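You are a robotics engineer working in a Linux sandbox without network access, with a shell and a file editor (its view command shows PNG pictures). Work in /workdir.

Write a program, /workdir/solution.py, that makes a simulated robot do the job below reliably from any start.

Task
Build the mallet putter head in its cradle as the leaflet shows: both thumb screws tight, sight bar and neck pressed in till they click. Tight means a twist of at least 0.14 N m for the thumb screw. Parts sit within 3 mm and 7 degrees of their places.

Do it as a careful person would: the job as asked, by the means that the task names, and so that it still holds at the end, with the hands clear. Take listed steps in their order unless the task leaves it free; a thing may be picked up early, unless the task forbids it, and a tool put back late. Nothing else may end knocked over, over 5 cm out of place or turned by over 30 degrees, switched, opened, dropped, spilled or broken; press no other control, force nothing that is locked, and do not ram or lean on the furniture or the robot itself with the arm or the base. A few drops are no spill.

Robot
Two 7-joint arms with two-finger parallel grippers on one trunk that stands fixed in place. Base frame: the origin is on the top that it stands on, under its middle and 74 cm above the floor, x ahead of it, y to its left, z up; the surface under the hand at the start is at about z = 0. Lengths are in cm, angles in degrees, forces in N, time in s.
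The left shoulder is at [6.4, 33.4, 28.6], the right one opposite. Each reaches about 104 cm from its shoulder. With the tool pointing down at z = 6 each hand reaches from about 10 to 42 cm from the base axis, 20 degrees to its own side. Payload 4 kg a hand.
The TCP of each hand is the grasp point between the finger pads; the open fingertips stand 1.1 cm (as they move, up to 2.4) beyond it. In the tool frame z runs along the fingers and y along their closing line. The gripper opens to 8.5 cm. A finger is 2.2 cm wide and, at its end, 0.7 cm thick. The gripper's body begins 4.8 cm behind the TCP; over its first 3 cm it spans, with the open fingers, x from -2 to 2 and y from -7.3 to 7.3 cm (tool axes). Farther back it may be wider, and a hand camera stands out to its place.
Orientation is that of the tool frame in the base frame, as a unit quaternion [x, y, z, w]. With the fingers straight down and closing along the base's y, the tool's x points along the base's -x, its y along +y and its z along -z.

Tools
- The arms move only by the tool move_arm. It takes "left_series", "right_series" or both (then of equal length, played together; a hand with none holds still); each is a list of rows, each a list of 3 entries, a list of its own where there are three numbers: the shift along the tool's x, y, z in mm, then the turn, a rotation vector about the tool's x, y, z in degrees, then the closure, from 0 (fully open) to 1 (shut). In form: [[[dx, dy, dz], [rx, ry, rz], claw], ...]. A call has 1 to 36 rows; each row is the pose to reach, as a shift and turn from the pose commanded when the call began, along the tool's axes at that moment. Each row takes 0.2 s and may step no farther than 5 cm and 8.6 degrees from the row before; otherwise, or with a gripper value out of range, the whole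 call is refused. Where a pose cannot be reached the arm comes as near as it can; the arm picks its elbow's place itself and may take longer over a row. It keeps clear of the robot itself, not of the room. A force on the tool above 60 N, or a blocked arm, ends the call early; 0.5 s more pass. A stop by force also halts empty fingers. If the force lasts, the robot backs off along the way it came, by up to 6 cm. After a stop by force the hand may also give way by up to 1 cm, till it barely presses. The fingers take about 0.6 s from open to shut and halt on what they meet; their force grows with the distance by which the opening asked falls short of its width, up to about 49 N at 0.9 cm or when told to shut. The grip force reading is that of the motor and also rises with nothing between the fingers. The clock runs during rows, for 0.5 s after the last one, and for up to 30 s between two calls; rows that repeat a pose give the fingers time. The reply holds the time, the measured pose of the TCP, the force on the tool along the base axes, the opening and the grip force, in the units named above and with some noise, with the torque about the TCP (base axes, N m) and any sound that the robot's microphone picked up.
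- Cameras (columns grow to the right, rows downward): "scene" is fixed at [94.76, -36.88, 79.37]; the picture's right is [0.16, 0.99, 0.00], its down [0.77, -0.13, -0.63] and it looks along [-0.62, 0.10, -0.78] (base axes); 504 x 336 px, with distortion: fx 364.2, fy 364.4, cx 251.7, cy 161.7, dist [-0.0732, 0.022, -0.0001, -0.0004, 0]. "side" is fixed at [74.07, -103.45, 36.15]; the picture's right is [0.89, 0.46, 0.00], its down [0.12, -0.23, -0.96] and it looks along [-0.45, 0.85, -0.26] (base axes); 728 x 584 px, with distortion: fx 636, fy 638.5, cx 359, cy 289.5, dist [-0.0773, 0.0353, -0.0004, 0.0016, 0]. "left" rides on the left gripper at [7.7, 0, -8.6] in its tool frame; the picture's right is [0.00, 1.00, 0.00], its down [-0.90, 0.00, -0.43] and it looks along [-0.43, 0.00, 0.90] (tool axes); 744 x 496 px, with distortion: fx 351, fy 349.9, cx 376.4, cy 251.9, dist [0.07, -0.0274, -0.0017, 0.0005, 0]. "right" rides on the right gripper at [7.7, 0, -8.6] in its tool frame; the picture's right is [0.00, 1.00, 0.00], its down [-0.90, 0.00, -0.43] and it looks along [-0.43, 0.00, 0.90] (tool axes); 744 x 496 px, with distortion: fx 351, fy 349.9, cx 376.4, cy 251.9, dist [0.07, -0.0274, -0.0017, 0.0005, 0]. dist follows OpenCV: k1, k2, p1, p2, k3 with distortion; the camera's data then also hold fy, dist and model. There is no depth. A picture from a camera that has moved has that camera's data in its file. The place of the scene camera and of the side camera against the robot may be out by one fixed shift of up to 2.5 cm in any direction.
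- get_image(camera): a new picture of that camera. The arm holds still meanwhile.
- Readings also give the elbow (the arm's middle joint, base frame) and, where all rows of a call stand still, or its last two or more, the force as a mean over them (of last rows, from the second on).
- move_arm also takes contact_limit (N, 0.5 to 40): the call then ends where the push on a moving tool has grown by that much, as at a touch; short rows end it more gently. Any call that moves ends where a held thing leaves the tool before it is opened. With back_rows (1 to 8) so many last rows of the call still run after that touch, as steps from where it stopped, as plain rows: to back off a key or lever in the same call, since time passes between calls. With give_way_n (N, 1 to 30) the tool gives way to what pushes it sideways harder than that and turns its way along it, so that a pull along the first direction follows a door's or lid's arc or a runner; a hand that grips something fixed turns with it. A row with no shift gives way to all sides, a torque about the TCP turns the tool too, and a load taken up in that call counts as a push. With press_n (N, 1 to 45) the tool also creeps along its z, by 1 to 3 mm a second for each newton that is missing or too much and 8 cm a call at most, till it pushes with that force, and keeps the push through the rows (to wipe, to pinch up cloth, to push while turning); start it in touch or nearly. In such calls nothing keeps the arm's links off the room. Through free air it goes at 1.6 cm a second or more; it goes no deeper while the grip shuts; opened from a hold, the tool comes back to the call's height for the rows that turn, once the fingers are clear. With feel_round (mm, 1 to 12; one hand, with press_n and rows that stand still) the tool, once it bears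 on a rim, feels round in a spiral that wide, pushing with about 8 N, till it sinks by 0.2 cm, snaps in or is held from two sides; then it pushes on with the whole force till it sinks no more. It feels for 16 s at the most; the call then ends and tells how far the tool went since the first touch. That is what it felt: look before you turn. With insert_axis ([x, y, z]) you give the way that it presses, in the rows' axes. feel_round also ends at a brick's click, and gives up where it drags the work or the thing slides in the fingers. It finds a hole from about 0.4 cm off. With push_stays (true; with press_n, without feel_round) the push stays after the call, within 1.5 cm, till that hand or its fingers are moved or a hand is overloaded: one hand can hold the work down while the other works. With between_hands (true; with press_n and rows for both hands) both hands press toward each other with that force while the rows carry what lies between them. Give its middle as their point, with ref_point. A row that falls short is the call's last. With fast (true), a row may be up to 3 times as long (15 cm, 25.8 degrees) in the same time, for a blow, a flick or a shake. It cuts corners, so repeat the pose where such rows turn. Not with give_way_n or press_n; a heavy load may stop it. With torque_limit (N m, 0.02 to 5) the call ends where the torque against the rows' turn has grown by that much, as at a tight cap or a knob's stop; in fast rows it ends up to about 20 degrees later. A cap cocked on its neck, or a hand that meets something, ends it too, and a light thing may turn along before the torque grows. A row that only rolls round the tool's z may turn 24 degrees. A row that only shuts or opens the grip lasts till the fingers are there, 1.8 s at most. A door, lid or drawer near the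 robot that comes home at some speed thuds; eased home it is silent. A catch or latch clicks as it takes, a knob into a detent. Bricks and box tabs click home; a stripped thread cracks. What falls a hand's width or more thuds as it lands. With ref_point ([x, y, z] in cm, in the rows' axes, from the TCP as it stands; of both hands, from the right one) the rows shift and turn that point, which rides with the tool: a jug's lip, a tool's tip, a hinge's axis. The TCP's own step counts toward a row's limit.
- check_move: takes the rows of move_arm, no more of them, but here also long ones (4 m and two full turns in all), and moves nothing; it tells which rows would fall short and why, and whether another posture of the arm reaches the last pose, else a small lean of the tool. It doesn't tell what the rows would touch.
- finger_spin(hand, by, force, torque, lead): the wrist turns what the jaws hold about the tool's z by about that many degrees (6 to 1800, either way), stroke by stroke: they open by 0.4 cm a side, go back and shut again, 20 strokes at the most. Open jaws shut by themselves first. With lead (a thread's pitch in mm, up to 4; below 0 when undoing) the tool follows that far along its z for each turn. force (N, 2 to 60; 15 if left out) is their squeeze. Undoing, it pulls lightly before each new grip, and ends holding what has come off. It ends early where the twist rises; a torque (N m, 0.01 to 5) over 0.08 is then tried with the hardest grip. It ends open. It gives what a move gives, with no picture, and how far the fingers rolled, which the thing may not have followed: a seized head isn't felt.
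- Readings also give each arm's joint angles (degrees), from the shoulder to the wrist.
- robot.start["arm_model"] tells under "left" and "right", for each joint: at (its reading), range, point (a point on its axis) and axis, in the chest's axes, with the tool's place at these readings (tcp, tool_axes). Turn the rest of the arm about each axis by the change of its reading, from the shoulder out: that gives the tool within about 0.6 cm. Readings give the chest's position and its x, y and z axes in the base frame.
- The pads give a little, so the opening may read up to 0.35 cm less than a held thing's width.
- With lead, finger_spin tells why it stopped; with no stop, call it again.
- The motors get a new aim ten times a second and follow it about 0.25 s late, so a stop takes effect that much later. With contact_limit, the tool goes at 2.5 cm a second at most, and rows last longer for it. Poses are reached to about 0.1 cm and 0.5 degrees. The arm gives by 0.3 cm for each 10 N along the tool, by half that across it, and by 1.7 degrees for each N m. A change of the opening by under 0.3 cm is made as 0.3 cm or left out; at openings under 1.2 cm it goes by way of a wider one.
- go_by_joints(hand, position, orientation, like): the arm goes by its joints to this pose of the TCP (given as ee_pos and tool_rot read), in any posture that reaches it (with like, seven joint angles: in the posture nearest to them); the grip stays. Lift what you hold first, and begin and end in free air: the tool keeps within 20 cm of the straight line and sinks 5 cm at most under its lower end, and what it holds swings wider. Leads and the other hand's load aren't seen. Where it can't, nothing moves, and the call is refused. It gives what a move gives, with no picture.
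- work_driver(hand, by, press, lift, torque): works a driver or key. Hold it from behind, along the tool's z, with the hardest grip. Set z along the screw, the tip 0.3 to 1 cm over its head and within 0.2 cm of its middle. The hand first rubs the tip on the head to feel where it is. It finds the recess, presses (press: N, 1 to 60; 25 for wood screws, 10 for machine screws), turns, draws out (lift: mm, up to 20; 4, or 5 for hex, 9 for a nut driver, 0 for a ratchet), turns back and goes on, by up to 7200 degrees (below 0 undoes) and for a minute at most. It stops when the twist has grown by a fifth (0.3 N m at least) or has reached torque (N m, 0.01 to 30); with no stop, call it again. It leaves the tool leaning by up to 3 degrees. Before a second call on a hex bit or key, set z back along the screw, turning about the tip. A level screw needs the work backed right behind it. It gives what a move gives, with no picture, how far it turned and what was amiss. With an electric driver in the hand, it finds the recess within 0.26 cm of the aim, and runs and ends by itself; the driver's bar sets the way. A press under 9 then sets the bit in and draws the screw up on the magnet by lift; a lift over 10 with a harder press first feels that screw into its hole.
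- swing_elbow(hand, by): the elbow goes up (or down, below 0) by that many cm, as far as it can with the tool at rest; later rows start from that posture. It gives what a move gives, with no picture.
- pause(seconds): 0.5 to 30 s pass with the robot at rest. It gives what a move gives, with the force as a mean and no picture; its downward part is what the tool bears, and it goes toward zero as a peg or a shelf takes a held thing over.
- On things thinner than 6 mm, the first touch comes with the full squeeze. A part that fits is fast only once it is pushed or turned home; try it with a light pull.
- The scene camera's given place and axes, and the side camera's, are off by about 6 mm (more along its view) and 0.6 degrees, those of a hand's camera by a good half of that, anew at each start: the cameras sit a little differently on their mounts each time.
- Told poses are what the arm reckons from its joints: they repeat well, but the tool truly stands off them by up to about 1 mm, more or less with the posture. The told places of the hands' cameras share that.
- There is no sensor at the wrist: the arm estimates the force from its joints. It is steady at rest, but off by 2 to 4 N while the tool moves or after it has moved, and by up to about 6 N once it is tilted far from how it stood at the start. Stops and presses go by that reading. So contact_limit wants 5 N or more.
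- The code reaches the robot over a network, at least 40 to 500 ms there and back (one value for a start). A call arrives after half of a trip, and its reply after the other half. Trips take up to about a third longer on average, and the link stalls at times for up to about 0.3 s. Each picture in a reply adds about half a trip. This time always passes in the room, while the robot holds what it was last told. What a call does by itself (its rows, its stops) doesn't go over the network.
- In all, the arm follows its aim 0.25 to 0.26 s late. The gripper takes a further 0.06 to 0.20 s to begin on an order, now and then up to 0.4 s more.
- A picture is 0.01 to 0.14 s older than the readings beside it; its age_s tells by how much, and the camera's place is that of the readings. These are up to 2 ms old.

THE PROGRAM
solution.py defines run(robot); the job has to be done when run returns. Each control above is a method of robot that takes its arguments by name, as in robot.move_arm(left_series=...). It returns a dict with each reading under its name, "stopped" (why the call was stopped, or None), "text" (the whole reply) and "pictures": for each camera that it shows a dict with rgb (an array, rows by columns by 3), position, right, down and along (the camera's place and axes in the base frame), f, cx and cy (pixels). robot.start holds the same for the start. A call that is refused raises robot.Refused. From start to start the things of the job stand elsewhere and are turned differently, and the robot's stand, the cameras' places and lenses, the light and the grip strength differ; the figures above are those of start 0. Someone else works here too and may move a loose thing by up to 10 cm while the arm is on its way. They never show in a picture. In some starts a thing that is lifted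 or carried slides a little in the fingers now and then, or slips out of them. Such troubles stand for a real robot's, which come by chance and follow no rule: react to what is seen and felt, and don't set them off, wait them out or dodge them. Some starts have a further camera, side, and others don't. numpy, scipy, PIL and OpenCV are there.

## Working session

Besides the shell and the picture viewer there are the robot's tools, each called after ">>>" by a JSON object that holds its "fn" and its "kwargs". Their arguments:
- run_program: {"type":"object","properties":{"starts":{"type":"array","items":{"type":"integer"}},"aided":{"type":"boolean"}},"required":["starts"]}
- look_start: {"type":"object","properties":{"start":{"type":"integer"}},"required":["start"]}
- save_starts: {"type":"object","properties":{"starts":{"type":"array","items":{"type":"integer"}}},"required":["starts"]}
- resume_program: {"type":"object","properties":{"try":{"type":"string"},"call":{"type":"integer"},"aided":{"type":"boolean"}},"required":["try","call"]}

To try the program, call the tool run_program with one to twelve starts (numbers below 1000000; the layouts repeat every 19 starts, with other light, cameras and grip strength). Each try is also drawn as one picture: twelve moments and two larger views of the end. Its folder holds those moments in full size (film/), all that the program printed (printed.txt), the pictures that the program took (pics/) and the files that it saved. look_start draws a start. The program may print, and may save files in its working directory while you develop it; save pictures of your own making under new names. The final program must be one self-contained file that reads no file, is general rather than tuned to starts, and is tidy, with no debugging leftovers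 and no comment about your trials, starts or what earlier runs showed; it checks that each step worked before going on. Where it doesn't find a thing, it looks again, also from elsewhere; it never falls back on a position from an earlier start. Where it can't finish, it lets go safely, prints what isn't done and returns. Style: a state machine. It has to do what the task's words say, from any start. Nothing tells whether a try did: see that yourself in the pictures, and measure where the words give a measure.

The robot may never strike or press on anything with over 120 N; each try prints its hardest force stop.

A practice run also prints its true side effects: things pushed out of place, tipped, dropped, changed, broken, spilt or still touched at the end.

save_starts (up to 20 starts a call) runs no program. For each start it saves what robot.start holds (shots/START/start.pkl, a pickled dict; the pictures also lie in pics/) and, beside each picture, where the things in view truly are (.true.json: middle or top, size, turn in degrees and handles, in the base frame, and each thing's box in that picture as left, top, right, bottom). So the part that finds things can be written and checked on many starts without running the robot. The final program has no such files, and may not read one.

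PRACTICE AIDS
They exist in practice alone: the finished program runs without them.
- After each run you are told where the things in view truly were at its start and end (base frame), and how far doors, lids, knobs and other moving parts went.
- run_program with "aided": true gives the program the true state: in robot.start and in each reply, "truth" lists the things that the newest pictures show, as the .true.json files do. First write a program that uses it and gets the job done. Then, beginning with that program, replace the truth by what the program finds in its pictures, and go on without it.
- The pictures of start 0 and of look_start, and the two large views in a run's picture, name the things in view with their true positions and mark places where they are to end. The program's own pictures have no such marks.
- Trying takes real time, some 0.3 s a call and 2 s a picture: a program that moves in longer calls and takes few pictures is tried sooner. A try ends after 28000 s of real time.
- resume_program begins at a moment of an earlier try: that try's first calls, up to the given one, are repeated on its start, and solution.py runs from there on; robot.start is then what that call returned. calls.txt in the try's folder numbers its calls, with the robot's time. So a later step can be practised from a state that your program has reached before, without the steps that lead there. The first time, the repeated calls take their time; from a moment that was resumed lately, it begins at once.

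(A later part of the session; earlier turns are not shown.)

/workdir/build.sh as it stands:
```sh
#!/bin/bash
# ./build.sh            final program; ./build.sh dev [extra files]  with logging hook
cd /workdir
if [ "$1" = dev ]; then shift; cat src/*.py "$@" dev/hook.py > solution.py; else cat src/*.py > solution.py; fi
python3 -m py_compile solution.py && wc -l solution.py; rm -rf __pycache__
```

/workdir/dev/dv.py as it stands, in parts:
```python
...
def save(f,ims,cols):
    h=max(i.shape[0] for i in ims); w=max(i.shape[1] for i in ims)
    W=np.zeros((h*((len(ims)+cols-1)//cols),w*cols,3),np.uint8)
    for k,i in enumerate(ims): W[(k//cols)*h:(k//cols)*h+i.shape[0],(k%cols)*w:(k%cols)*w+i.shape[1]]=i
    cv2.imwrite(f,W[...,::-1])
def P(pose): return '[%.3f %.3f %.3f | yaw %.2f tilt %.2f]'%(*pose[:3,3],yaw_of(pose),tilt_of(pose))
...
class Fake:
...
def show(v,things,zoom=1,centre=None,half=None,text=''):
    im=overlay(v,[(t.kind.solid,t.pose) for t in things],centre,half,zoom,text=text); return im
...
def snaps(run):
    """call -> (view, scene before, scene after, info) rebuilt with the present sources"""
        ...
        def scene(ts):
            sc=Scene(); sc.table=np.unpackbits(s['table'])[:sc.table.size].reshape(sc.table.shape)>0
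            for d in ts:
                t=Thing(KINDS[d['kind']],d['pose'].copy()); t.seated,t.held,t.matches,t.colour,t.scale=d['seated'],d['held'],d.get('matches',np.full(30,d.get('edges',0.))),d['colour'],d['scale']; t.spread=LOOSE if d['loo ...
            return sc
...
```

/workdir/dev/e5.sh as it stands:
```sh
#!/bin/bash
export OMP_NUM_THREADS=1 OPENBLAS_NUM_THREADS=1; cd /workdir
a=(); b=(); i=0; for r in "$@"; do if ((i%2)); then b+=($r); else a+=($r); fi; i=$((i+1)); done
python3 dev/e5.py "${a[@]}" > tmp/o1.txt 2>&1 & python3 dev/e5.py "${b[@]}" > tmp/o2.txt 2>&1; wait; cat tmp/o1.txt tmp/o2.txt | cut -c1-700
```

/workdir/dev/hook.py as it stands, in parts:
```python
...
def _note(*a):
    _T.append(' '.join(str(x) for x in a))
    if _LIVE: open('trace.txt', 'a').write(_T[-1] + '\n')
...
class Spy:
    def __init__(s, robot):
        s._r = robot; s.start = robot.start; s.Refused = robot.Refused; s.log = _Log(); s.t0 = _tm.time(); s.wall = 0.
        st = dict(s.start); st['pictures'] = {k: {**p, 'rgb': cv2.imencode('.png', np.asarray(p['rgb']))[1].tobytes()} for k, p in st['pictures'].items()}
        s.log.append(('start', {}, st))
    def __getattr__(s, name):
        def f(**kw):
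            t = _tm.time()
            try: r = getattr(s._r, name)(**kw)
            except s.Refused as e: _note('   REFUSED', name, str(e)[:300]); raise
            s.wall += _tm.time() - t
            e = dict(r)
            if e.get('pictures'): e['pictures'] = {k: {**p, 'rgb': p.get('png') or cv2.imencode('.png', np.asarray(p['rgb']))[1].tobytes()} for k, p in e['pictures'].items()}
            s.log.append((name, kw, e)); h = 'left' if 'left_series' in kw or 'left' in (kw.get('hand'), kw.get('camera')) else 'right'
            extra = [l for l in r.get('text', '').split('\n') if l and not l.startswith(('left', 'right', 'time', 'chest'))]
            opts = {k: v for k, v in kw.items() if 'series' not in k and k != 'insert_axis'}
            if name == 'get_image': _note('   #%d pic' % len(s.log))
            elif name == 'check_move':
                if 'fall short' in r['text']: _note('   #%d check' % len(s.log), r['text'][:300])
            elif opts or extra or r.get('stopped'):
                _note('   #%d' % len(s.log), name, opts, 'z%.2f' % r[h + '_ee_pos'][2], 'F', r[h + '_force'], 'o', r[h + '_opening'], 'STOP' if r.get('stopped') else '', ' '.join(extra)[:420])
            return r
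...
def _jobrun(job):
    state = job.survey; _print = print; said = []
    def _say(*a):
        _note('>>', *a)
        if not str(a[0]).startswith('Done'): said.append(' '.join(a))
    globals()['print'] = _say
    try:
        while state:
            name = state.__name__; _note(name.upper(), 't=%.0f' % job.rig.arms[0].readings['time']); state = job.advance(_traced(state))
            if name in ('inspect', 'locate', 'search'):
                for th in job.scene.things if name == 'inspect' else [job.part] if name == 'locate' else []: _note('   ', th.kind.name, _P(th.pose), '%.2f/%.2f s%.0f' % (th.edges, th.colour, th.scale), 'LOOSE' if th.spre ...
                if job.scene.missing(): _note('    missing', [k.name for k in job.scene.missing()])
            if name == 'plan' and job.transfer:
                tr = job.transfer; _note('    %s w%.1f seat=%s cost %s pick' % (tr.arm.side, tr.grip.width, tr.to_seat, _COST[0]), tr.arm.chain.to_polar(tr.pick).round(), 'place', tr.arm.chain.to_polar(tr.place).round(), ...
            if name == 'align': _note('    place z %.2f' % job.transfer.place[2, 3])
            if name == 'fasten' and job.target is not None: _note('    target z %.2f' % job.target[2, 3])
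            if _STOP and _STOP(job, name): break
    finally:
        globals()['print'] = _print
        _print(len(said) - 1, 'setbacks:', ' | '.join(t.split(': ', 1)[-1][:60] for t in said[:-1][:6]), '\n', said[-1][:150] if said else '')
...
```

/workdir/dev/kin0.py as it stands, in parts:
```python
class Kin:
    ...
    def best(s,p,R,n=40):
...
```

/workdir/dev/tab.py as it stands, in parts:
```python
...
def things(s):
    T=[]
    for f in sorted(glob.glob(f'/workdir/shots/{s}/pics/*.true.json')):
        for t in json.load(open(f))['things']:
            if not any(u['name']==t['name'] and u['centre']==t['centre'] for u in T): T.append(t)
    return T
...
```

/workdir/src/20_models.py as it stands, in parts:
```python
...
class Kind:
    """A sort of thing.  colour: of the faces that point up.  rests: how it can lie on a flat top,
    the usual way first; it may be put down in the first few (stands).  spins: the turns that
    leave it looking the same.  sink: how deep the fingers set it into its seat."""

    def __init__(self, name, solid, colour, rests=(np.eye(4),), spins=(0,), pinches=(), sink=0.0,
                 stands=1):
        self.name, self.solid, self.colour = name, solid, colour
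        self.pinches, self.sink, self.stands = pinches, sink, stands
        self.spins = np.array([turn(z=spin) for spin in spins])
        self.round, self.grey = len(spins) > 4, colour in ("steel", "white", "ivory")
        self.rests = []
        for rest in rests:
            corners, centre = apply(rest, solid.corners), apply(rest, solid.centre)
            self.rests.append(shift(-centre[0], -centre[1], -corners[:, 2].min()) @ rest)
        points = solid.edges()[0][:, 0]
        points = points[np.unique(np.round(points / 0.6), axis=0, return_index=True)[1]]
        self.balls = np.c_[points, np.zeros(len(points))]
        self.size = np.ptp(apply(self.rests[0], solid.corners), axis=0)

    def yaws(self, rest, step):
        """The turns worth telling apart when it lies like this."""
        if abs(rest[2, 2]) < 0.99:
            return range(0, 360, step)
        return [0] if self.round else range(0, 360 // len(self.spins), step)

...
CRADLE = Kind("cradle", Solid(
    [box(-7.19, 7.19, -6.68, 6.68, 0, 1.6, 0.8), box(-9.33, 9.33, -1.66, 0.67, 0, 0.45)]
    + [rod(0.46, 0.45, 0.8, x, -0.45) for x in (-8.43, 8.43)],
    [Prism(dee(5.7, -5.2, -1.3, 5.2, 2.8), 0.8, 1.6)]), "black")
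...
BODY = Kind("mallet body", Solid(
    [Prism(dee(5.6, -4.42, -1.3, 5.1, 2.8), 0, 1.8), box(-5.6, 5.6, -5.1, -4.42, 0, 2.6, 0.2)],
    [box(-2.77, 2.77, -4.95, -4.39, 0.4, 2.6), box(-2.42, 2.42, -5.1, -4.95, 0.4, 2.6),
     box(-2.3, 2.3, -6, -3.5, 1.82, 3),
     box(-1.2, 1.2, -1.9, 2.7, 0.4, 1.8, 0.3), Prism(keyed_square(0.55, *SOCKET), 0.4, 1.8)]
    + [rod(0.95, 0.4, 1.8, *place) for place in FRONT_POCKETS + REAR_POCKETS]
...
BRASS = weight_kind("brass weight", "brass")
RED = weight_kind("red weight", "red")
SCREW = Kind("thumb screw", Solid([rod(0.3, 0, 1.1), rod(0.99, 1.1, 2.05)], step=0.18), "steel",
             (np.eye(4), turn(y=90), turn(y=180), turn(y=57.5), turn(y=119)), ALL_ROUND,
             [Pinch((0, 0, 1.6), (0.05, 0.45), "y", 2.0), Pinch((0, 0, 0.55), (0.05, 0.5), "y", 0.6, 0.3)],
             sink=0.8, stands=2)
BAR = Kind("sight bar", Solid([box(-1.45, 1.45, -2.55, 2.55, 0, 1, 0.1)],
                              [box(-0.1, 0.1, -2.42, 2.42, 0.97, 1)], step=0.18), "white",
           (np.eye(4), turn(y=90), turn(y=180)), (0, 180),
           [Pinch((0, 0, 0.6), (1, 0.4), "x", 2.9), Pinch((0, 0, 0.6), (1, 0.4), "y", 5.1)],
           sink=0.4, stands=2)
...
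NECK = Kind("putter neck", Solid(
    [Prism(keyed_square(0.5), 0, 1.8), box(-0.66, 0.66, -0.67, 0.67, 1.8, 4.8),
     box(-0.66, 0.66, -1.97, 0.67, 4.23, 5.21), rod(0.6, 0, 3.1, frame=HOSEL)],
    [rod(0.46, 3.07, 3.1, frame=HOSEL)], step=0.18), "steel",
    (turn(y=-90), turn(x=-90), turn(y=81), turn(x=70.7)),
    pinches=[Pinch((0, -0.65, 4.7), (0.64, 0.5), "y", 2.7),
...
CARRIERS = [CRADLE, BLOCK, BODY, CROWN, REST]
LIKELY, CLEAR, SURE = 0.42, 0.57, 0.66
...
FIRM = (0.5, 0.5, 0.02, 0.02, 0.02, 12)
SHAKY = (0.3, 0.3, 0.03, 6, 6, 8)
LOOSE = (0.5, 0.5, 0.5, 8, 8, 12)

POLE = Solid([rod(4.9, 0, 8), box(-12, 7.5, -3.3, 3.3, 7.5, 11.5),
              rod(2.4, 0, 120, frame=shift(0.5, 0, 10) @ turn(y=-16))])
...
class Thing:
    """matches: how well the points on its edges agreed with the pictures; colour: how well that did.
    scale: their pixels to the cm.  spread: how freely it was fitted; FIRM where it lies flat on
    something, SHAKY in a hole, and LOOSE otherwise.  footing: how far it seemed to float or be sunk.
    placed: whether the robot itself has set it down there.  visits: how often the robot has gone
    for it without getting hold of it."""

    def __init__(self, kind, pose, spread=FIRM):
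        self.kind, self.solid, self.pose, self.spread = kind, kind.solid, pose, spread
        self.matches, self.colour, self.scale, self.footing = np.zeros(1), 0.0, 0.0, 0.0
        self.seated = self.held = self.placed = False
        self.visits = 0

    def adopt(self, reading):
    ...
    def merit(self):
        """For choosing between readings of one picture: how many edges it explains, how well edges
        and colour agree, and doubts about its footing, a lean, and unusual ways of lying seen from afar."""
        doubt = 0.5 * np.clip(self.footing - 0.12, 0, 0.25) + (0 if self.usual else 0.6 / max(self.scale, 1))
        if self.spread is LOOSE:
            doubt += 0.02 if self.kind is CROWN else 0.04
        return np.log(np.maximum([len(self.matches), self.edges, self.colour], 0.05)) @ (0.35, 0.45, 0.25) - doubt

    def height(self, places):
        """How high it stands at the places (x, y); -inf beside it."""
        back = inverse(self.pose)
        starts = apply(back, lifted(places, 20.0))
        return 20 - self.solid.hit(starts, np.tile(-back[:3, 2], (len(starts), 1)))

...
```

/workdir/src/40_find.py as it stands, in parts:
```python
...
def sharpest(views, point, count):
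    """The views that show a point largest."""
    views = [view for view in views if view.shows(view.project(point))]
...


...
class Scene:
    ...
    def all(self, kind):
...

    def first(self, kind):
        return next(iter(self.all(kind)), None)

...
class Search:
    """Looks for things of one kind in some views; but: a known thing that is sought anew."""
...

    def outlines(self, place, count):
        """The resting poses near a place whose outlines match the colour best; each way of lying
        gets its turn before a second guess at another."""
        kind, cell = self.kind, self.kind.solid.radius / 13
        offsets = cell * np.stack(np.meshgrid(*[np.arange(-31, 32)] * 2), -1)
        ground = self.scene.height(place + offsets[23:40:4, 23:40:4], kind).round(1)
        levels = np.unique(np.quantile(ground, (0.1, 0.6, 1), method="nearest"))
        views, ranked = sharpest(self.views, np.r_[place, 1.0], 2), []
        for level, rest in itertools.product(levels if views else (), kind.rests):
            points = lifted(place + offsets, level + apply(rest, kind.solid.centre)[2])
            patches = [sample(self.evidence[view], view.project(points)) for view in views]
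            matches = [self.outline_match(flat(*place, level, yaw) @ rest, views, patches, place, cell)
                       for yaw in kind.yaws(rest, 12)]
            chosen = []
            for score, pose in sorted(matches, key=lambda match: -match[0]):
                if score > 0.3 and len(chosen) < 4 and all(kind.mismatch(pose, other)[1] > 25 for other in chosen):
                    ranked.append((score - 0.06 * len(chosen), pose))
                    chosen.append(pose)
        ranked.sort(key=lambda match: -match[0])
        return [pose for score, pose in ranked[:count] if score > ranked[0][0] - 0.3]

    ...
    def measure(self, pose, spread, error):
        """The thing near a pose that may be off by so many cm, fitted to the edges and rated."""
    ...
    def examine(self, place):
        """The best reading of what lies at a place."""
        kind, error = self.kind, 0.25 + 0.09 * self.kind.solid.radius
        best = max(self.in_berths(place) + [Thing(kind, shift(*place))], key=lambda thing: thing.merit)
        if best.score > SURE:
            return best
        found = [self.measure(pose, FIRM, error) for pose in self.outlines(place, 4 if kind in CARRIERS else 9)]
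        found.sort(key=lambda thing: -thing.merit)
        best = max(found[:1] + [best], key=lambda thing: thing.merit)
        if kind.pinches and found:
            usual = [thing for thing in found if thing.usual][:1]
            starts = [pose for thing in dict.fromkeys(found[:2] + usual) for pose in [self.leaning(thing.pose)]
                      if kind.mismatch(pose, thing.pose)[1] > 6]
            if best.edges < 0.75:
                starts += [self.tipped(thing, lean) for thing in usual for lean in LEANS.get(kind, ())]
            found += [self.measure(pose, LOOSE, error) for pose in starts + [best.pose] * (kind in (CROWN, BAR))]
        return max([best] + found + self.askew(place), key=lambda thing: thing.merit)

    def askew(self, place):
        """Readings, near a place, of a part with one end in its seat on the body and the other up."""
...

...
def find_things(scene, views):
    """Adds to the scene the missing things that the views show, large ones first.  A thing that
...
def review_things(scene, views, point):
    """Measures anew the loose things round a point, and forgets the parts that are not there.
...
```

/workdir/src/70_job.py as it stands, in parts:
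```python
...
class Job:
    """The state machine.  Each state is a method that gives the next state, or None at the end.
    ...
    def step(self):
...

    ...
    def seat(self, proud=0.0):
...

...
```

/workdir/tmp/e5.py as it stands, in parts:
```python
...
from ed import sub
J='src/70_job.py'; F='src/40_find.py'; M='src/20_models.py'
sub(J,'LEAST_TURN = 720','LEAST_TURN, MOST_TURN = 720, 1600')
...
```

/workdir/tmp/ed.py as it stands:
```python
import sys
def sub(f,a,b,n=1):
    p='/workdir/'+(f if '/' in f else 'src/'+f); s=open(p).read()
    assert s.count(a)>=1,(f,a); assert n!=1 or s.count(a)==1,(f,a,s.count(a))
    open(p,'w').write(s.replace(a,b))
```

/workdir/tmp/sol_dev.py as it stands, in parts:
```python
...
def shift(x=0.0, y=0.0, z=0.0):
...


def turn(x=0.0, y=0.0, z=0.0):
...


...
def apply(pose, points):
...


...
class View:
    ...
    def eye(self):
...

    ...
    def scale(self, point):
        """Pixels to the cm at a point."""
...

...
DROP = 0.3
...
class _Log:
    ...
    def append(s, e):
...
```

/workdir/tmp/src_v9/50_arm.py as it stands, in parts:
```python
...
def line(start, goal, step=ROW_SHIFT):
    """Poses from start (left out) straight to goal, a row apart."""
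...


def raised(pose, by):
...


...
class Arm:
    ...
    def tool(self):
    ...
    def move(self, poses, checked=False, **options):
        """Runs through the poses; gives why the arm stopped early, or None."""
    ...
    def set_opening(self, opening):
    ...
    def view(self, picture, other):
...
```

```bash
cd /workdir && cp -r src tmp/src_v10 && cat dev/snap.py; cat dev/e5.py; grep -n "def fit_edges" -A62 src/30_view.py; grep -n "def reaches_for" -A8 src/30_view.py
```

```text
"""python3 dev/snap.py RUN: replays and stores every view with the scene as known at the next robot call (tmp/snap_RUN.pk, plain data)"""
import sys; sys.path.insert(0,'/workdir/dev')
from rp import *
def plain(t,G): return dict(kind=t.kind.name,pose=t.pose.copy(),seated=t.seated,held=t.held,matches=t.matches,colour=t.colour,scale=t.scale,loose=t.spread is G['LOOSE'])
for run in sys.argv[1:]:
    G={}; d=glob.glob(f'/workdir/runs/{run}*/')[0]; exec(compile(open(d+'solution.py').read(),d+'solution.py','exec'),G); G['print']=lambda *a:None
    log=loadlog(run); out={}
    class R2(Replay):
        def __getattr__(s,name):
            f=Replay.__getattr__(s,name)
            def g(**kw):
                if s.i in out and 'after' not in out[s.i]: out[s.i]['after']=[plain(t,G) for t in job.scene.things]; out[s.i]['error']=out[s.i].pop('lens').error.copy()
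                return f(**kw)
            return g
    rb=R2(log,10**6); job=G['Job'](G['Spy'](rb)); look=G['Arm'].look
    def spylook(s,other):
        v=look(s,other); f=sys._getframe(1); names=[]
        while f: names.append(f.f_code.co_name); f=f.f_back
        out[rb.i]=dict(side=s.side,state=[n for n in names[:names.index('_jobrun')] if n not in('f','advance')][-1],step=job.steps[0].name if job.steps else '',lens=v.lens,mount=v.lens.mount,reading=v.reading,opening=v.opening,blinds=v.blinds,
            before=[plain(t,G) for t in job.scene.things],part=job.scene.things.index(job.part) if job.part in job.scene.things else None,held=job.hold.pose.copy() if job.hold else None,mat=job.scene.mat.astype(np.float16),table=np.packbits(job.scene.table))
        return v
    G['Arm'].look=spylook
    try: job.run()
    except (End,cv2.error): pass
    pickle.dump({k:v for k,v in out.items() if 'after' in v},open(f'/workdir/tmp/snap_{run}.pk','wb')); print(run,len(out),'views; replayed to',rb.i,'of',len(log))
"""perception regression on aided snapshots: python3 dev/e5.py RUN.. ; prints problems and score ranges"""
import sys; sys.path.insert(0,'/workdir/dev')
from dv import *
from tab import sh
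import collections
ST=collections.defaultdict(list); bad=0; N=0
for run in sys.argv[1:]:
    S,get=snaps(run); out=[]
    for c,s in S.items():
        if s['state'] not in('locate','inspect','search'): continue
        v,sc,_=get(c); T=[u for u in v.truth or [] if 'centre' in u]
        if not T: continue
        point=v.on_plane([v.middle+(0,-20)],1)[0]; before=list(sc.things)
        if s['part'] is not None and s['state']=='locate': sc.things[s['part']].scale=0
        review_things(sc,[v],point); find_things(sc,[v])
        def near(t):
            c_=[u for u in T if u['name']==t.kind.name]
            u=min(c_,key=lambda u:np.linalg.norm(t.centre-u['centre'])) if c_ else None
            return u,(np.linalg.norm(t.centre-u['centre']) if u else 99)
        for t in before:
            if t not in sc.things and near(t)[1]<1: out.append('#%d LOST %s%s'%(c,sh[t.kind.name],'(refound)' if any(np.linalg.norm(o.centre-t.centre)<1.5 for o in sc.all(t.kind)) else ''))
        for t in sc.things:
            if t.seated or t.kind is LEAFLET: continue
            u,d=near(t); close=np.linalg.norm(t.centre-point)<9 and v.shows(v.project(t.centre))
            if t not in before and d>1.5: out.append('#%d FALSE %s %.2f/%.2f s%d'%(c,sh[t.kind.name],t.edges,t.colour,t.scale))
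            elif close and t.kind.pinches:
                N+=1
                if d>.35 or abs(tilt_of(t.pose)-u['tilt'])>8: out.append('#%d %s d%.1f t%d/%s %.2f/%.2f'%(c,sh[t.kind.name],d,tilt_of(t.pose),u and u['tilt'],t.edges,t.colour))
                else: ST[sh[t.kind.name]].append((t.edges,t.colour,t.score))
    bad+=len(out); print(run,' | '.join(out),flush=True)
print('bad',bad,'of',N,' '.join('%s e%.2f c%.2f s%.2f/%.2f'%(k,*np.median(a,0),np.min(a,0)[2]) for k,a in ST.items()))
228:def fit_edges(things, views, spread, reaches, others=(), axes=np.eye(3), lens=None):
229-    """Moves the things as one body till their edges lie on those of the pictures, and gives for
230-    each point on these edges how well it then agrees, from 0 to 1.
231-
232-    spread: how far they may be off along and about the axes.  reaches: how far (pixels) edges are
233-    sought in each round.  others: things that may hide them.  With a lens, its error is found as
234-    well, from the things and from the pads of the open hand.
235-    """
236-    stiffness = 1 / np.r_[spread, [0.4] * 3 + [0.5] * 3 if lens else [1e-6] * 6] ** 2
237-    moved = np.zeros(12)
238-    for reach in reaches:
239-        found = []
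240-        for view, thing in itertools.product(views, things + [None] * bool(lens)):
241-            points, pixels, normals = view.model_edges(PADS, view.tool) if thing is None else view.model_edges(
242-                thing.solid, thing.pose, [other for other in (*things, *others) if other is not thing])
243-            if len(points) > 3:
244-                offsets, strength = view.find_edges(pixels, normals, reach)
245-                found.append((view, thing, points, pixels + offsets[:, None] * normals, normals,
246-                              edge_trust(strength)))
247-        if not found:
248-            return np.zeros(1)
249-        trust = np.concatenate([entry[-1] for entry in found])
250-        for width in (0.6 * reach, 0.4 * reach, 0.25 * reach):
251-            centre = things[0].centre if things else np.zeros(3)
252-            rows, gaps = [], []
253-            for view, thing, points, targets, normals, _ in found:
254-                world, camera = apply(thing.pose if thing else view.tool, points), view.pose
255-                local = apply(inverse(camera), world)
256-                slope = normals * view.focal / local[:, 2:]
257-                slope = np.c_[slope, -(slope * local[:, :2]).sum(1) / local[:, 2]]
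258-                push = slope @ camera[:3, :3].T * bool(thing)
259-                rows.append(np.c_[push @ axes, np.radians(cross(world - centre, push)) @ axes,
260-                                  -slope, -np.radians(cross(local, slope))])
261-                gaps.append(((targets - view.project(world)) * normals).sum(1))
262-            rows, gaps = np.vstack(rows), np.concatenate(gaps)
263-            weights = trust / (1 + (gaps / width) ** 2) ** 2 / (2 * width) ** 2
264-            step = np.linalg.solve(rows.T @ (rows * weights[:, None]) + np.diag(stiffness),
265-                                   rows.T @ (weights * gaps) - stiffness * moved)
266-            moved += step
267-            motion = shift(*centre + axes @ step[:3]) @ turn(*axes @ step[3:6]) @ shift(*-centre)
268-            for thing in things:
269-                thing.pose = motion @ thing.pose
270-            if lens:
271-                lens.error = lens.error @ shift(*step[6:9]) @ turn(*step[9:])
272-    return trust / (1 + gaps ** 4)
273-
274-
275-def reaches_for(error, scale):
276-    """Rounds of an edge fit that may start so many cm off, at so many pixels to the cm."""
277-    return np.r_[np.geomspace(max(error * scale, 3), 2, 4), 2]
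278-
279-
280-def climb(rate, low, high, scatter):
281-    """The numbers between low and high that rate best, by a random search that narrows down."""
282-    generator = np.random.default_rng(0)
283-    guesses = generator.uniform(low, high, (6000, len(low)))
284-    for share in (1.0, 0.5, 0.25):
285-        rates = np.concatenate([rate(batch) for batch in np.split(guesses, 10)])
286-        best = guesses[np.argsort(-rates)[:60]]
287-        guesses = np.repeat(best, 25, 0) + share * generator.normal(0, scatter, (1500, len(low)))
288-    return guesses[np.argmax(rate(guesses))]
289-
290-
275:def reaches_for(error, scale):
276-    """Rounds of an edge fit that may start so many cm off, at so many pixels to the cm."""
277-    return np.r_[np.geomspace(max(error * scale, 3), 2, 4), 2]
278-
279-
280-def climb(rate, low, high, scatter):
281-    """The numbers between low and high that rate best, by a random search that narrows down."""
282-    generator = np.random.default_rng(0)
283-    guesses = generator.uniform(low, high, (6000, len(low)))
```

```bash
cd /workdir && export OMP_NUM_THREADS=1 OPENBLAS_NUM_THREADS=1; (time python3 dev/snap.py 033_start124) 2>&1 | tail -4
cat > tmp/e.py <<'EOF'
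import sys; sys.path.insert(0,'/workdir/tmp')
from ed import sub
sub('src/20_models.py','''        self.rests = []
        for rest in rests:
            corners, centre = apply(rest, solid.corners), apply(rest, solid.centre)
            self.rests.append(shift(-centre[0], -centre[1], -corners[:, 2].min()) @ rest)
''','''        self.rests = [self.landed(rest) for rest in rests]
        self.tumbles = [self.landed(turn(y=tilt) @ turn(z=spin)) for tilt in range(24, 180, 22)
                        for spin in self.yaws(np.eye(4), 30)]
''')
sub('src/20_models.py','''    def yaws(self, rest, step):''','''    def landed(self, pose):
        """The pose, shifted so that the thing touches the ground and has its middle over the origin."""
        corners, centre = apply(pose, self.solid.corners), apply(pose, self.solid.centre)
        return shift(-centre[0], -centre[1], -corners[:, 2].min()) @ pose

    def yaws(self, rest, step):''')
sub('src/20_models.py','''the usual way first; it may be put down in the first few (stands).  spins: the turns that
    leave it looking the same.  sink: how deep the fingers set it into its seat."""''','''the usual way first; it may be put down in the first few (stands).  tumbles: how it can lie in a
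    hollow or over an edge.  spins: the turns that leave it looking the same.  sink: how deep the
    fingers set it into its seat."""''')
sub('src/40_find.py','''    def outlines(self, place, count):
        """The resting poses near a place whose outlines match the colour best; each way of lying
        gets its turn before a second guess at another."""''','''    def outlines(self, place, rests, count):
        """The poses near a place whose outlines match the colour best; each of these ways of lying
        gets its turn before a second guess at another."""''')
sub('src/40_find.py','itertools.product(levels if views else (), kind.rests):','itertools.product(levels if views else (), rests):')
sub('src/40_find.py','''        found = [self.measure(pose, FIRM, error) for pose in self.outlines(place, 4 if kind in CARRIERS else 9)]
''','''        found = [self.measure(pose, FIRM, error)
                 for pose in self.outlines(place, kind.rests, 4 if kind in CARRIERS else 9)]
''')
EOF
python3 tmp/e.py
cat > tmp/t1.py <<'EOF'
import sys; sys.path.insert(0,'/workdir/dev')
from dv import *
S,get=snaps('033_start124'); ims=[]
FREE=(.5,.5,.5,15,15,15)
for cs in ((224,),(224,227),(233,),(233,236),(255,261),(277,280),(290,298),(317,324),(355,358),(376,379)):
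    vs=[get(c)[0] for c in cs]; sc=get(cs[-1])[1]; part=sc.things[S[cs[-1]]['part']]
    se=Search(sc,part.kind,vs,part); t=time.time()
    st=se.outlines(part.centre[:2],part.kind.tumbles,30); t1=time.time()-t
    for sp in (FREE,LOOSE):
        f=[se.measure(p,sp,.4) for p in st]; k=int(np.argmax([x.merit for x in f])); b=f[k]
        print(cs,len(st),'rank',[i for i,x in enumerate(f) if x.merit>b.merit-.04],b.centre,P(b.pose),'%.2f/%.2f foot %.2f'%(b.edges,b.colour,b.footing),'t %.1f %.1f'%(t1,time.time()-t))
        if sp is FREE: ims.append(show(vs[-1],[b],3,b.centre,45))
save('tmp/x.png',ims,5)
EOF
python3 tmp/t1.py
```

```text
real	1m36.935s
user	1m35.355s
sys	0m1.796s
(224,) 27 rank [2, 25] [ 31.694 -10.052   2.362] [31.415 -9.353 1.594 | yaw -95.71 tilt 44.42] 0.81/0.82 foot 0.12 t 0.1 0.7
(224,) 27 rank [2] [ 31.736 -10.098   2.482] [31.450 -9.411 1.706 | yaw -64.91 tilt 43.77] 0.79/0.83 foot 0.02 t 0.1 1.6
(224, 227) 23 rank [0] [ 31.756 -10.07    2.57 ] [31.490 -9.313 1.855 | yaw -78.70 tilt 48.32] 0.69/0.78 foot 0.06 t 0.2 1.3
(224, 227) 23 rank [0] [ 31.731 -10.09    2.483] [31.446 -9.381 1.727 | yaw -67.05 tilt 45.32] 0.69/0.80 foot 0.04 t 0.2 2.7
(233,) 16 rank [0, 5] [ 31.799 -10.169   2.533] [31.764 -9.631 1.603 | yaw -81.49 tilt 30.13] 0.80/0.70 foot 0.06 t 0.1 0.5
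(233,) 16 rank [0, 5] [ 31.827 -10.168   2.47 ] [31.785 -9.624 1.544 | yaw -82.09 tilt 30.48] 0.79/0.69 foot 0.00 t 0.1 1.3
(233, 236) 18 rank [0] [ 31.711 -10.099   2.631] [31.403 -9.345 1.930 | yaw -78.78 tilt 49.31] 0.76/0.80 foot 0.03 t 0.3 1.5
(233, 236) 18 rank [4] [ 31.799 -10.137   2.487] [31.757 -9.606 1.553 | yaw -95.85 tilt 29.69] 0.64/0.63 foot 0.02 t 0.3 3.1
(255, 261) 26 rank [0] [31.624 -9.988  2.5  ] [31.251 -9.246 1.817 | yaw -74.19 tilt 50.60] 0.76/0.63 foot 0.15 t 0.4 2.1
(255, 261) 26 rank [4, 9, 13] [ 31.758 -10.044   2.368] [31.256 -9.245 1.853 | yaw -59.29 tilt 61.37] 0.57/0.57 foot 0.10 t 0.4 4.3
(277, 280) 22 rank [0, 2] [ 31.018 -10.087   2.501] [30.610 -9.282 1.917 | yaw -67.14 tilt 57.07] 0.76/0.79 foot 0.35 t 0.4 1.8
(277, 280) 22 rank [0, 2] [ 31.046 -10.16    2.481] [30.680 -9.442 1.770 | yaw -60.19 tilt 48.61] 0.73/0.80 foot 0.37 t 0.4 3.8
(290, 298) 20 rank [0] [ 31.039 -10.185   2.495] [30.628 -9.444 1.833 | yaw -72.75 tilt 52.04] 0.77/0.74 foot 0.34 t 0.4 1.7
(290, 298) 20 rank [0] [ 31.04  -10.186   2.477] [30.633 -9.435 1.825 | yaw -68.18 tilt 52.68] 0.75/0.74 foot 0.36 t 0.4 3.5
(317, 324) 24 rank [0, 5, 15] [ 30.756 -10.092   2.421] [30.351 -9.268 1.863 | yaw -67.96 tilt 58.72] 0.66/0.70 foot 0.54 t 0.4 2.0
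(317, 324) 24 rank [0, 5, 15] [ 30.814 -10.245   2.474] [30.365 -9.607 1.734 | yaw -53.20 tilt 46.53] 0.65/0.71 foot 0.38 t 0.4 4.0
(355, 358) 22 rank [0, 1] [ 31.054 -10.117   2.323] [30.494 -9.390 1.763 | yaw -54.61 tilt 58.57] 0.63/0.74 foot 0.43 t 0.2 1.1
(355, 358) 22 rank [0, 1] [ 31.073 -10.11    2.413] [30.523 -9.390 1.834 | yaw -49.53 tilt 57.40] 0.59/0.71 foot 0.38 t 0.2 2.4
(376, 379) 24 rank [1] [31.211 -9.899  2.426] [30.691 -9.183 1.816 | yaw -48.97 tilt 55.43] 0.72/0.79 foot 0.23 t 0.2 1.3
(376, 379) 24 rank [15, 16] [31.04  -9.926  2.357] [31.324 -10.860 1.907 | yaw 110.75 tilt 65.28] 0.43/0.68 foot 0.13 t 0.2 2.6
```

View /workdir/tmp/x.png

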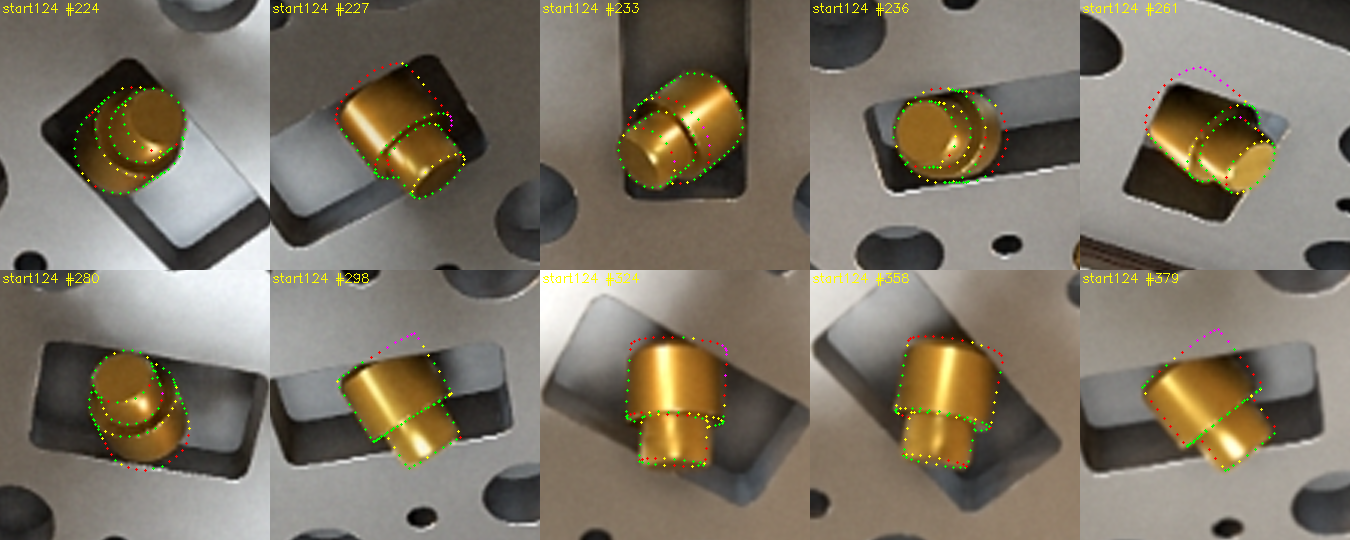

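```bash
cd /workdir && export OMP_NUM_THREADS=1 OPENBLAS_NUM_THREADS=1
cat > tmp/e.py <<'EOF'
import sys; sys.path.insert(0,'/workdir/tmp')
from ed import sub
sub('src/20_models.py','''LOOSE = (0.5, 0.5, 0.5, 8, 8, 12)
''','''LOOSE = (0.5, 0.5, 0.5, 8, 8, 12)
TUMBLED = (0.5, 0.5, 0.5, 15, 15, 15)
''')
sub('src/20_models.py','''    something, SHAKY in a hole, and LOOSE otherwise.  footing: how far it seemed to float or be sunk.
    placed: whether the robot itself has set it down there.  visits: how often the robot has gone
    for it without getting hold of it."""''','''    something, SHAKY in a hole, LOOSE where it leans, and TUMBLED otherwise.  footing: how far it
    seemed to float or be sunk.  placed: whether the robot itself has set it down there.  visits: how
    often the robot has gone for it without getting hold of it."""''')
sub('src/20_models.py','''        if self.spread is LOOSE:
            doubt''','''        if self.spread in (LOOSE, TUMBLED):
            doubt''')
sub('src/40_find.py','''        return max([best] + found + self.askew(place), key=lambda thing: thing.merit)
''','''        best = max([best] + found + self.askew(place), key=lambda thing: thing.merit)
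        return best if best.score > SURE else max([best] + self.tumbled(place), key=lambda thing: thing.merit)

    def tumbled(self, place):
        """Readings of a small part that lies anyhow on uneven ground.  That takes a close view, and
        for a grey part two."""
        kind, point = self.kind, np.r_[place, 1.0]
        close = sum(view.scale(point) > 10 for view in sharpest(self.views, point, 2))
        if kind in CARRIERS or close <= kind.grey or np.ptp(self.levels(place)) < 0.5:
            return []
        return [self.measure(pose, TUMBLED, 0.4) for pose in self.outlines(place, kind.tumbles, 12)]
''')
sub('src/40_find.py','''        ground = self.scene.height(place + offsets[23:40:4, 23:40:4], kind).round(1)
        levels = np.unique(np.quantile(ground, (0.1, 0.6, 1), method="nearest"))
''','')
sub('src/40_find.py','itertools.product(levels if views else (), rests):','itertools.product(self.levels(place) if views else (), rests):')
sub('src/40_find.py','''    def outlines(self, place, rests, count):''','''    def levels(self, place):
        """The heights on which a thing at this place may rest."""
        steps = np.linspace(-8, 8, 5) * self.kind.solid.radius / 13
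        ground = self.scene.height(place + np.stack(np.meshgrid(steps, steps), -1), self.kind).round(1)
        return np.unique(np.quantile(ground, (0.1, 0.6, 1), method="nearest"))

    def outlines(self, place, rests, count):''')
sub('dev/hook.py',"'LOOSE' if th.spread is LOOSE else '')","'LOOSE' if th.spread is LOOSE else 'TUMBLED' if th.spread is TUMBLED else '')")
EOF
python3 tmp/e.py
cat > dev/stress3.py <<'EOF'

# ---- dev only: drops small parts over the assembly ----
_lower=Job.lower; _n={}; _rng=[]
def lower(self):
    arm,tr=self.arm,self.transfer
    if not _rng: _rng.append(np.random.default_rng(int(np.asarray(arm.robot.start['pictures']['left']['rgb']).sum())))
    r=_rng[0]
    if self.part.kind in (BRASS,RED,SCREW,BAR,NECK) and tr.to_seat and self.step.name not in _n:
        _n[self.step.name]=1
        if r.random()<.6:
            B=self.scene.first(BODY).pose
            aim=np.array([r.uniform(-1.6,1.6),r.uniform(-2.2,3),0]) if r.random()<.6 else np.array([*self.step.place[:2],0])+[*r.uniform(-1,1,2),0]
            d=apply(B,aim)-self.part.centre; d[2]=r.uniform(0,1)+.8*(self.part.kind in (BAR,NECK))
            arm.move(line(arm.tool,shift(*d)@arm.tool@turn(z=r.uniform(-20,20),x=r.uniform(-8,8),y=r.uniform(-10,10))))
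            _note('>> STRESS DROP',self.part.kind.name,aim.round(1)); arm.set_opening(tr.grip.width+1.5); arm.move([arm.tool]*3); arm.move([raised(arm.tool,2)]); arm.set_opening(0.0)
            return self.lost
    return _lower(self)
Job.lower=lower
_loc=Job.locate
def locate(self):
    s=_loc(self)
    for u in self.rig.arms[0].readings.get('truth') or getattr(self.rig.arms[0].robot,'truth',None) or []:
        if u['name']==self.part.kind.name and 'centre' in u and np.linalg.norm(self.part.centre-u['centre'])<4: _note('    true [',u['centre'],'tilt',u.get('tilt'),'err',(self.part.centre-u['centre']).round(2))
    return s
Job.locate=locate
EOF
grep -n "def look" -A8 src/50_arm.py; grep -n "def call" -A14 src/50_arm.py
```

```text
216:    def look(self, other):
217-        return self.view(self.robot.get_image(camera=self.side)["pictures"][self.side], other)
158:    def call(self, control, **arguments):
159-        try:
160-            reply = getattr(self.robot, control)(**arguments)
161-        except self.robot.Refused as refusal:
162-            return {"stopped": f"refused: {refusal}", "text": ""}
163-        self.readings.update(reply)
164-        if reply.get("heard"):
165-            self.sounds.append(str(reply["heard"]))
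166-        return reply
167-
168-    def rows(self, poses):
169-        back, claw = inverse(self.tool), float(1 - self.asked / FULL_OPENING)
170-        return [[(10 * step[:3, 3]).tolist(), rotation_vector(step[:3, :3]).tolist(), claw]
171-                for step in (back @ pose for pose in poses)]
172-
```

```bash
cd /workdir && export OMP_NUM_THREADS=1 OPENBLAS_NUM_THREADS=1
python3 - <<'EOF'
import sys; sys.path.insert(0,'/workdir/tmp')
from ed import sub
sub('dev/hook.py',"            e = dict(r)\n","            e = dict(r)\n            if name == 'get_image': s.truth = r.get('truth')\n")
sub('dev/hook.py',"s._r = robot; s.start","s.truth = None; s._r = robot; s.start")
sub('dev/stress3.py',"self.rig.arms[0].readings.get('truth') or getattr(self.rig.arms[0].robot,'truth',None) or []","self.rig.arms[0].robot.truth or []")
EOF
cat > tmp/t2.py <<'EOF'
import sys; sys.path.insert(0,'/workdir/dev')
from dv import *
S,get=snaps('033_start124')
for cs in ((221,),(224,),(224,227),(233,),(233,236),(255,261),(277,280),(290,298),(317,324),(355,358),(376,379)):
    vs=[get(c)[0] for c in cs]; sc=get(cs[-1])[1]
    if S[cs[-1]]['part'] is not None: part=sc.things[S[cs[-1]]['part']]; part.scale=0; pt=part.centre
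    else: pt=sc.first(CRADLE).centre
    t=time.time(); review_things(sc,vs,pt); find_things(sc,vs[-1:])
    for b in sc.all(BRASS):
        if not b.seated: print(cs,b.centre,P(b.pose),'%.2f/%.2f foot %.2f s%d'%(b.edges,b.colour,b.footing,b.scale),'t %.1f'%(time.time()-t))
EOF
python3 tmp/t2.py; dev/e5.sh 009_start23 010_start23 010_start30 011_start27 012_start22 012_start24 012_start26 013_start38 013_start40 013_start45 013_start47 013_start49 013_start50 | cut -c1-330; ./build.sh dev dev/stress3.py
```

```text
(221,) [31.856 -9.871  2.003] [32.792 -10.400 2.003 | yaw 151.61 tilt 90.00] 0.62/0.57 foot 0.16 s12 t 1.5
(224,) [31.563 -9.926  2.003] [31.498 -8.853 2.003 | yaw -77.37 tilt 90.00] 0.50/0.80 foot 0.01 s16 t 0.7
(224, 227) [ 31.579 -10.069   2.003] [31.418 -9.007 2.003 | yaw 90.51 tilt 90.00] 0.49/0.66 foot 0.08 s16 t 4.1
(233,) [ 31.943 -10.025   2.003] [32.762 -10.722 2.003 | yaw 138.93 tilt 90.00] 0.57/0.61 foot 0.27 s16 t 0.7
(233, 236) [31.951 -9.746  2.173] [31.951 -9.746 1.098 | yaw -2.65 tilt 0.00] 0.40/0.52 foot 0.01 s16 t 1.6
(255, 261) [ 31.81  -10.113   2.173] [31.810 -10.113 3.248 | yaw -179.02 tilt 180.00] 0.43/0.51 foot 0.01 s16 t 3.5
(277, 280) [30.833 -9.751  2.174] [30.833 -9.751 1.099 | yaw 2.60 tilt 0.00] 0.45/0.52 foot 0.40 s16 t 1.4
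(290, 298) [ 31.277 -10.206   2.002] [30.548 -9.415 2.002 | yaw 125.64 tilt 90.00] 0.52/0.53 foot 0.27 s16 t 2.4
(317, 324) [ 30.567 -10.122   2.003] [30.429 -11.188 2.003 | yaw 79.19 tilt 90.00] 0.45/0.56 foot 0.16 s17 t 2.2
(355, 358) [ 31.152 -10.333   2.173] [31.152 -10.333 1.098 | yaw 0.82 tilt 0.00] 0.39/0.47 foot 0.09 s17 t 4.3
(376, 379) [31.102 -9.804  2.177] [31.102 -9.804 3.252 | yaw 178.65 tilt 180.00] 0.42/0.68 foot 0.08 s17 t 3.1
009_start23 
010_start30 #98 Wb d0.5 t0/0 0.62/0.65
012_start22 #407 Sb d0.1 t19/28 0.92/0.87
012_start26 #214 FALSE I 0.82/0.60 s8 | #218 FALSE I 0.64/0.47 s12 | #233 FALSE I 0.77/0.40 s14 | #249 FALSE I 0.52/0.45 s14 | #261 FALSE I 0.73/0.67 s13 | #269 I d24.4 t0/27 0.91/0.56
013_start40 
013_start47 #116 I d1.3 t0/90 0.48/0.75 | #135 FALSE I 0.51/0.40 s7
013_start50 
bad 10 of 199 B e0.83 c0.95 s0.89/0.87 I e0.88 c0.87 s0.85/0.71 Wb e0.70 c0.86 s0.75/0.59 S e0.86 c0.83 s0.86/0.62 Sb e0.89 c0.88 s0.88/0.74 Wr e0.72 c0.90 s0.80/0.69 C e0.74 c0.89 s0.81/0.77 N e0.67 c0.91 s0.76/0.71
010_start23 #103 Wb d7.0 t171/0 0.84/0.51 | #107 Wb d7.0 t171/0 0.91/0.49 | #111 Wb d7.0 t172/0 0.87/0.48 | #115 Wb d7.0 t172/0 0.93/0.50 | #119 Wb d7.0 t172/0 0.88/0.53 | #123 Wb d6.9 t171/0 0.91/0.50 | #127 Wb d6.9 t171/0 0.90/0.52 | #131 Wb d7.0 t171/0 0.88/0.50 | #135 Wb d7.0 t171/0 0.90/0.50 | #139 Wb d7.0 t172/0 0.86/0.49 
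011_start27 #14 FALSE Sb 0.43/0.59 s12 | #19 FALSE S 0.59/0.35 s16 | #30 FALSE S 0.39/0.53 s17
012_start24 
013_start38 
013_start45 #51 LOST Wb
013_start49 
bad 18 of 221 B e0.85 c0.94 s0.90/0.86 I e0.94 c0.90 s0.84/0.80 Wb e0.67 c0.88 s0.75/0.64 S e0.81 c0.78 s0.79/0.66 N e0.67 c0.84 s0.75/0.54 Wr e0.70 c0.90 s0.80/0.66 Sb e0.91 c0.87 s0.89/0.83 C e0.80 c0.94 s0.86/0.77
2774 solution.py
```

```bash
cd /workdir && export OMP_NUM_THREADS=1 OPENBLAS_NUM_THREADS=1
python3 - <<'EOF'
import sys; sys.path.insert(0,'/workdir/tmp')
from ed import sub
sub('src/40_find.py','''    def levels(self, place):
        """The heights on which a thing at this place may rest."""
        steps = np.linspace(-8, 8, 5) * self.kind.solid.radius / 13
        ground = self.scene.height(place + np.stack(np.meshgrid(steps, steps), -1), self.kind).round(1)
        return np.unique(np.quantile(ground, (0.1, 0.6, 1), method="nearest"))
''','''    def ground(self, place, share):
        """The heights of the ground round a place, within that share of the thing's radius."""
        steps = np.linspace(-share, share, 5) * self.kind.solid.radius
        return self.scene.height(place + np.stack(np.meshgrid(steps, steps), -1), self.kind).round(1)
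''')
sub('src/40_find.py','itertools.product(self.levels(place) if views else (), rests):','itertools.product(levels if views else (), rests):')
sub('src/40_find.py','''        views, ranked = sharpest(self.views, np.r_[place, 1.0], 2), []
''','''        levels = np.unique(np.quantile(self.ground(place, 0.615), (0.1, 0.6, 1), method="nearest"))
        views, ranked = sharpest(self.views, np.r_[place, 1.0], 2), []
''')
sub('src/40_find.py','np.ptp(self.levels(place)) < 0.5','np.ptp(self.ground(place, 1.2)) < 0.5')
EOF
python3 tmp/t2.py; dev/e5.sh 009_start23 010_start23 010_start30 011_start27 012_start22 012_start24 012_start26 013_start38 013_start40 013_start45 013_start47 013_start49 013_start50 | cut -c1-330; ./build.sh dev dev/stress3.py
```

```text
(221,) [ 31.869 -10.096   2.288] [31.689 -9.414 1.476 | yaw -65.44 tilt 40.99] 0.83/0.68 foot 0.20 s13 t 1.4
(224,) [ 31.682 -10.045   2.324] [31.393 -9.350 1.557 | yaw -61.64 tilt 44.46] 0.82/0.81 foot 0.16 s17 t 1.5
(224, 227) [ 31.756 -10.07    2.57 ] [31.490 -9.313 1.855 | yaw -78.70 tilt 48.32] 0.69/0.78 foot 0.06 s17 t 2.7
(233,) [ 31.799 -10.169   2.533] [31.764 -9.631 1.603 | yaw -81.49 tilt 30.13] 0.80/0.70 foot 0.06 s17 t 1.4
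(233, 236) [ 31.711 -10.099   2.631] [31.403 -9.345 1.930 | yaw -78.78 tilt 49.31] 0.76/0.80 foot 0.03 s17 t 1.5
(255, 261) [31.624 -9.988  2.5  ] [31.251 -9.246 1.817 | yaw -74.19 tilt 50.60] 0.76/0.63 foot 0.15 s17 t 1.7
(277, 280) [ 31.018 -10.087   2.501] [30.610 -9.282 1.917 | yaw -67.14 tilt 57.07] 0.76/0.79 foot 0.35 s16 t 1.4
(290, 298) [ 31.039 -10.185   2.495] [30.628 -9.444 1.833 | yaw -72.75 tilt 52.04] 0.77/0.74 foot 0.34 s17 t 1.5
(317, 324) [ 30.756 -10.092   2.421] [30.351 -9.268 1.863 | yaw -67.96 tilt 58.72] 0.66/0.70 foot 0.54 s17 t 1.5
(355, 358) [ 31.054 -10.117   2.323] [30.494 -9.390 1.763 | yaw -54.61 tilt 58.57] 0.63/0.74 foot 0.43 s18 t 1.4
(376, 379) [31.211 -9.899  2.426] [30.691 -9.183 1.816 | yaw -48.97 tilt 55.43] 0.72/0.79 foot 0.23 s18 t 1.9
009_start23 
010_start30 #98 Wb d0.5 t0/0 0.62/0.65
012_start22 #407 Sb d0.1 t19/28 0.92/0.87
012_start26 #214 FALSE I 0.82/0.60 s8 | #218 FALSE I 0.64/0.47 s12 | #233 FALSE I 0.77/0.40 s14 | #249 FALSE I 0.52/0.45 s14 | #261 FALSE I 0.73/0.67 s13 | #269 I d24.4 t0/27 0.91/0.56
013_start40 
013_start47 #116 I d1.3 t0/90 0.48/0.75 | #135 FALSE I 0.51/0.40 s7
013_start50 
bad 10 of 199 B e0.83 c0.95 s0.89/0.87 I e0.88 c0.87 s0.85/0.71 Wb e0.70 c0.86 s0.75/0.59 S e0.86 c0.83 s0.86/0.62 Sb e0.89 c0.88 s0.88/0.74 Wr e0.72 c0.90 s0.80/0.69 C e0.74 c0.89 s0.81/0.77 N e0.67 c0.91 s0.76/0.71
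010_start23 #103 Wb d7.0 t171/0 0.84/0.51 | #107 Wb d7.0 t171/0 0.91/0.49 | #111 Wb d7.0 t172/0 0.87/0.48 | #115 Wb d7.0 t172/0 0.93/0.50 | #119 Wb d7.0 t172/0 0.88/0.53 | #123 Wb d6.9 t171/0 0.91/0.50 | #127 Wb d6.9 t171/0 0.90/0.52 | #131 Wb d7.0 t171/0 0.88/0.50 | #135 Wb d7.0 t171/0 0.90/0.50 | #139 Wb d7.0 t172/0 0.86/0.49 
011_start27 #14 FALSE Sb 0.43/0.59 s12 | #19 FALSE S 0.59/0.35 s16 | #30 FALSE S 0.39/0.53 s17 | #126 Wb d0.5 t33/90 0.64/0.65
012_start24 
013_start38 
013_start45 #51 LOST Wb
013_start49 
bad 19 of 221 B e0.85 c0.94 s0.90/0.86 I e0.94 c0.90 s0.84/0.80 Wb e0.67 c0.88 s0.76/0.64 S e0.81 c0.78 s0.79/0.66 N e0.67 c0.84 s0.75/0.54 Wr e0.70 c0.90 s0.80/0.66 Sb e0.91 c0.87 s0.89/0.83 C e0.80 c0.94 s0.86/0.77
2774 solution.py
```

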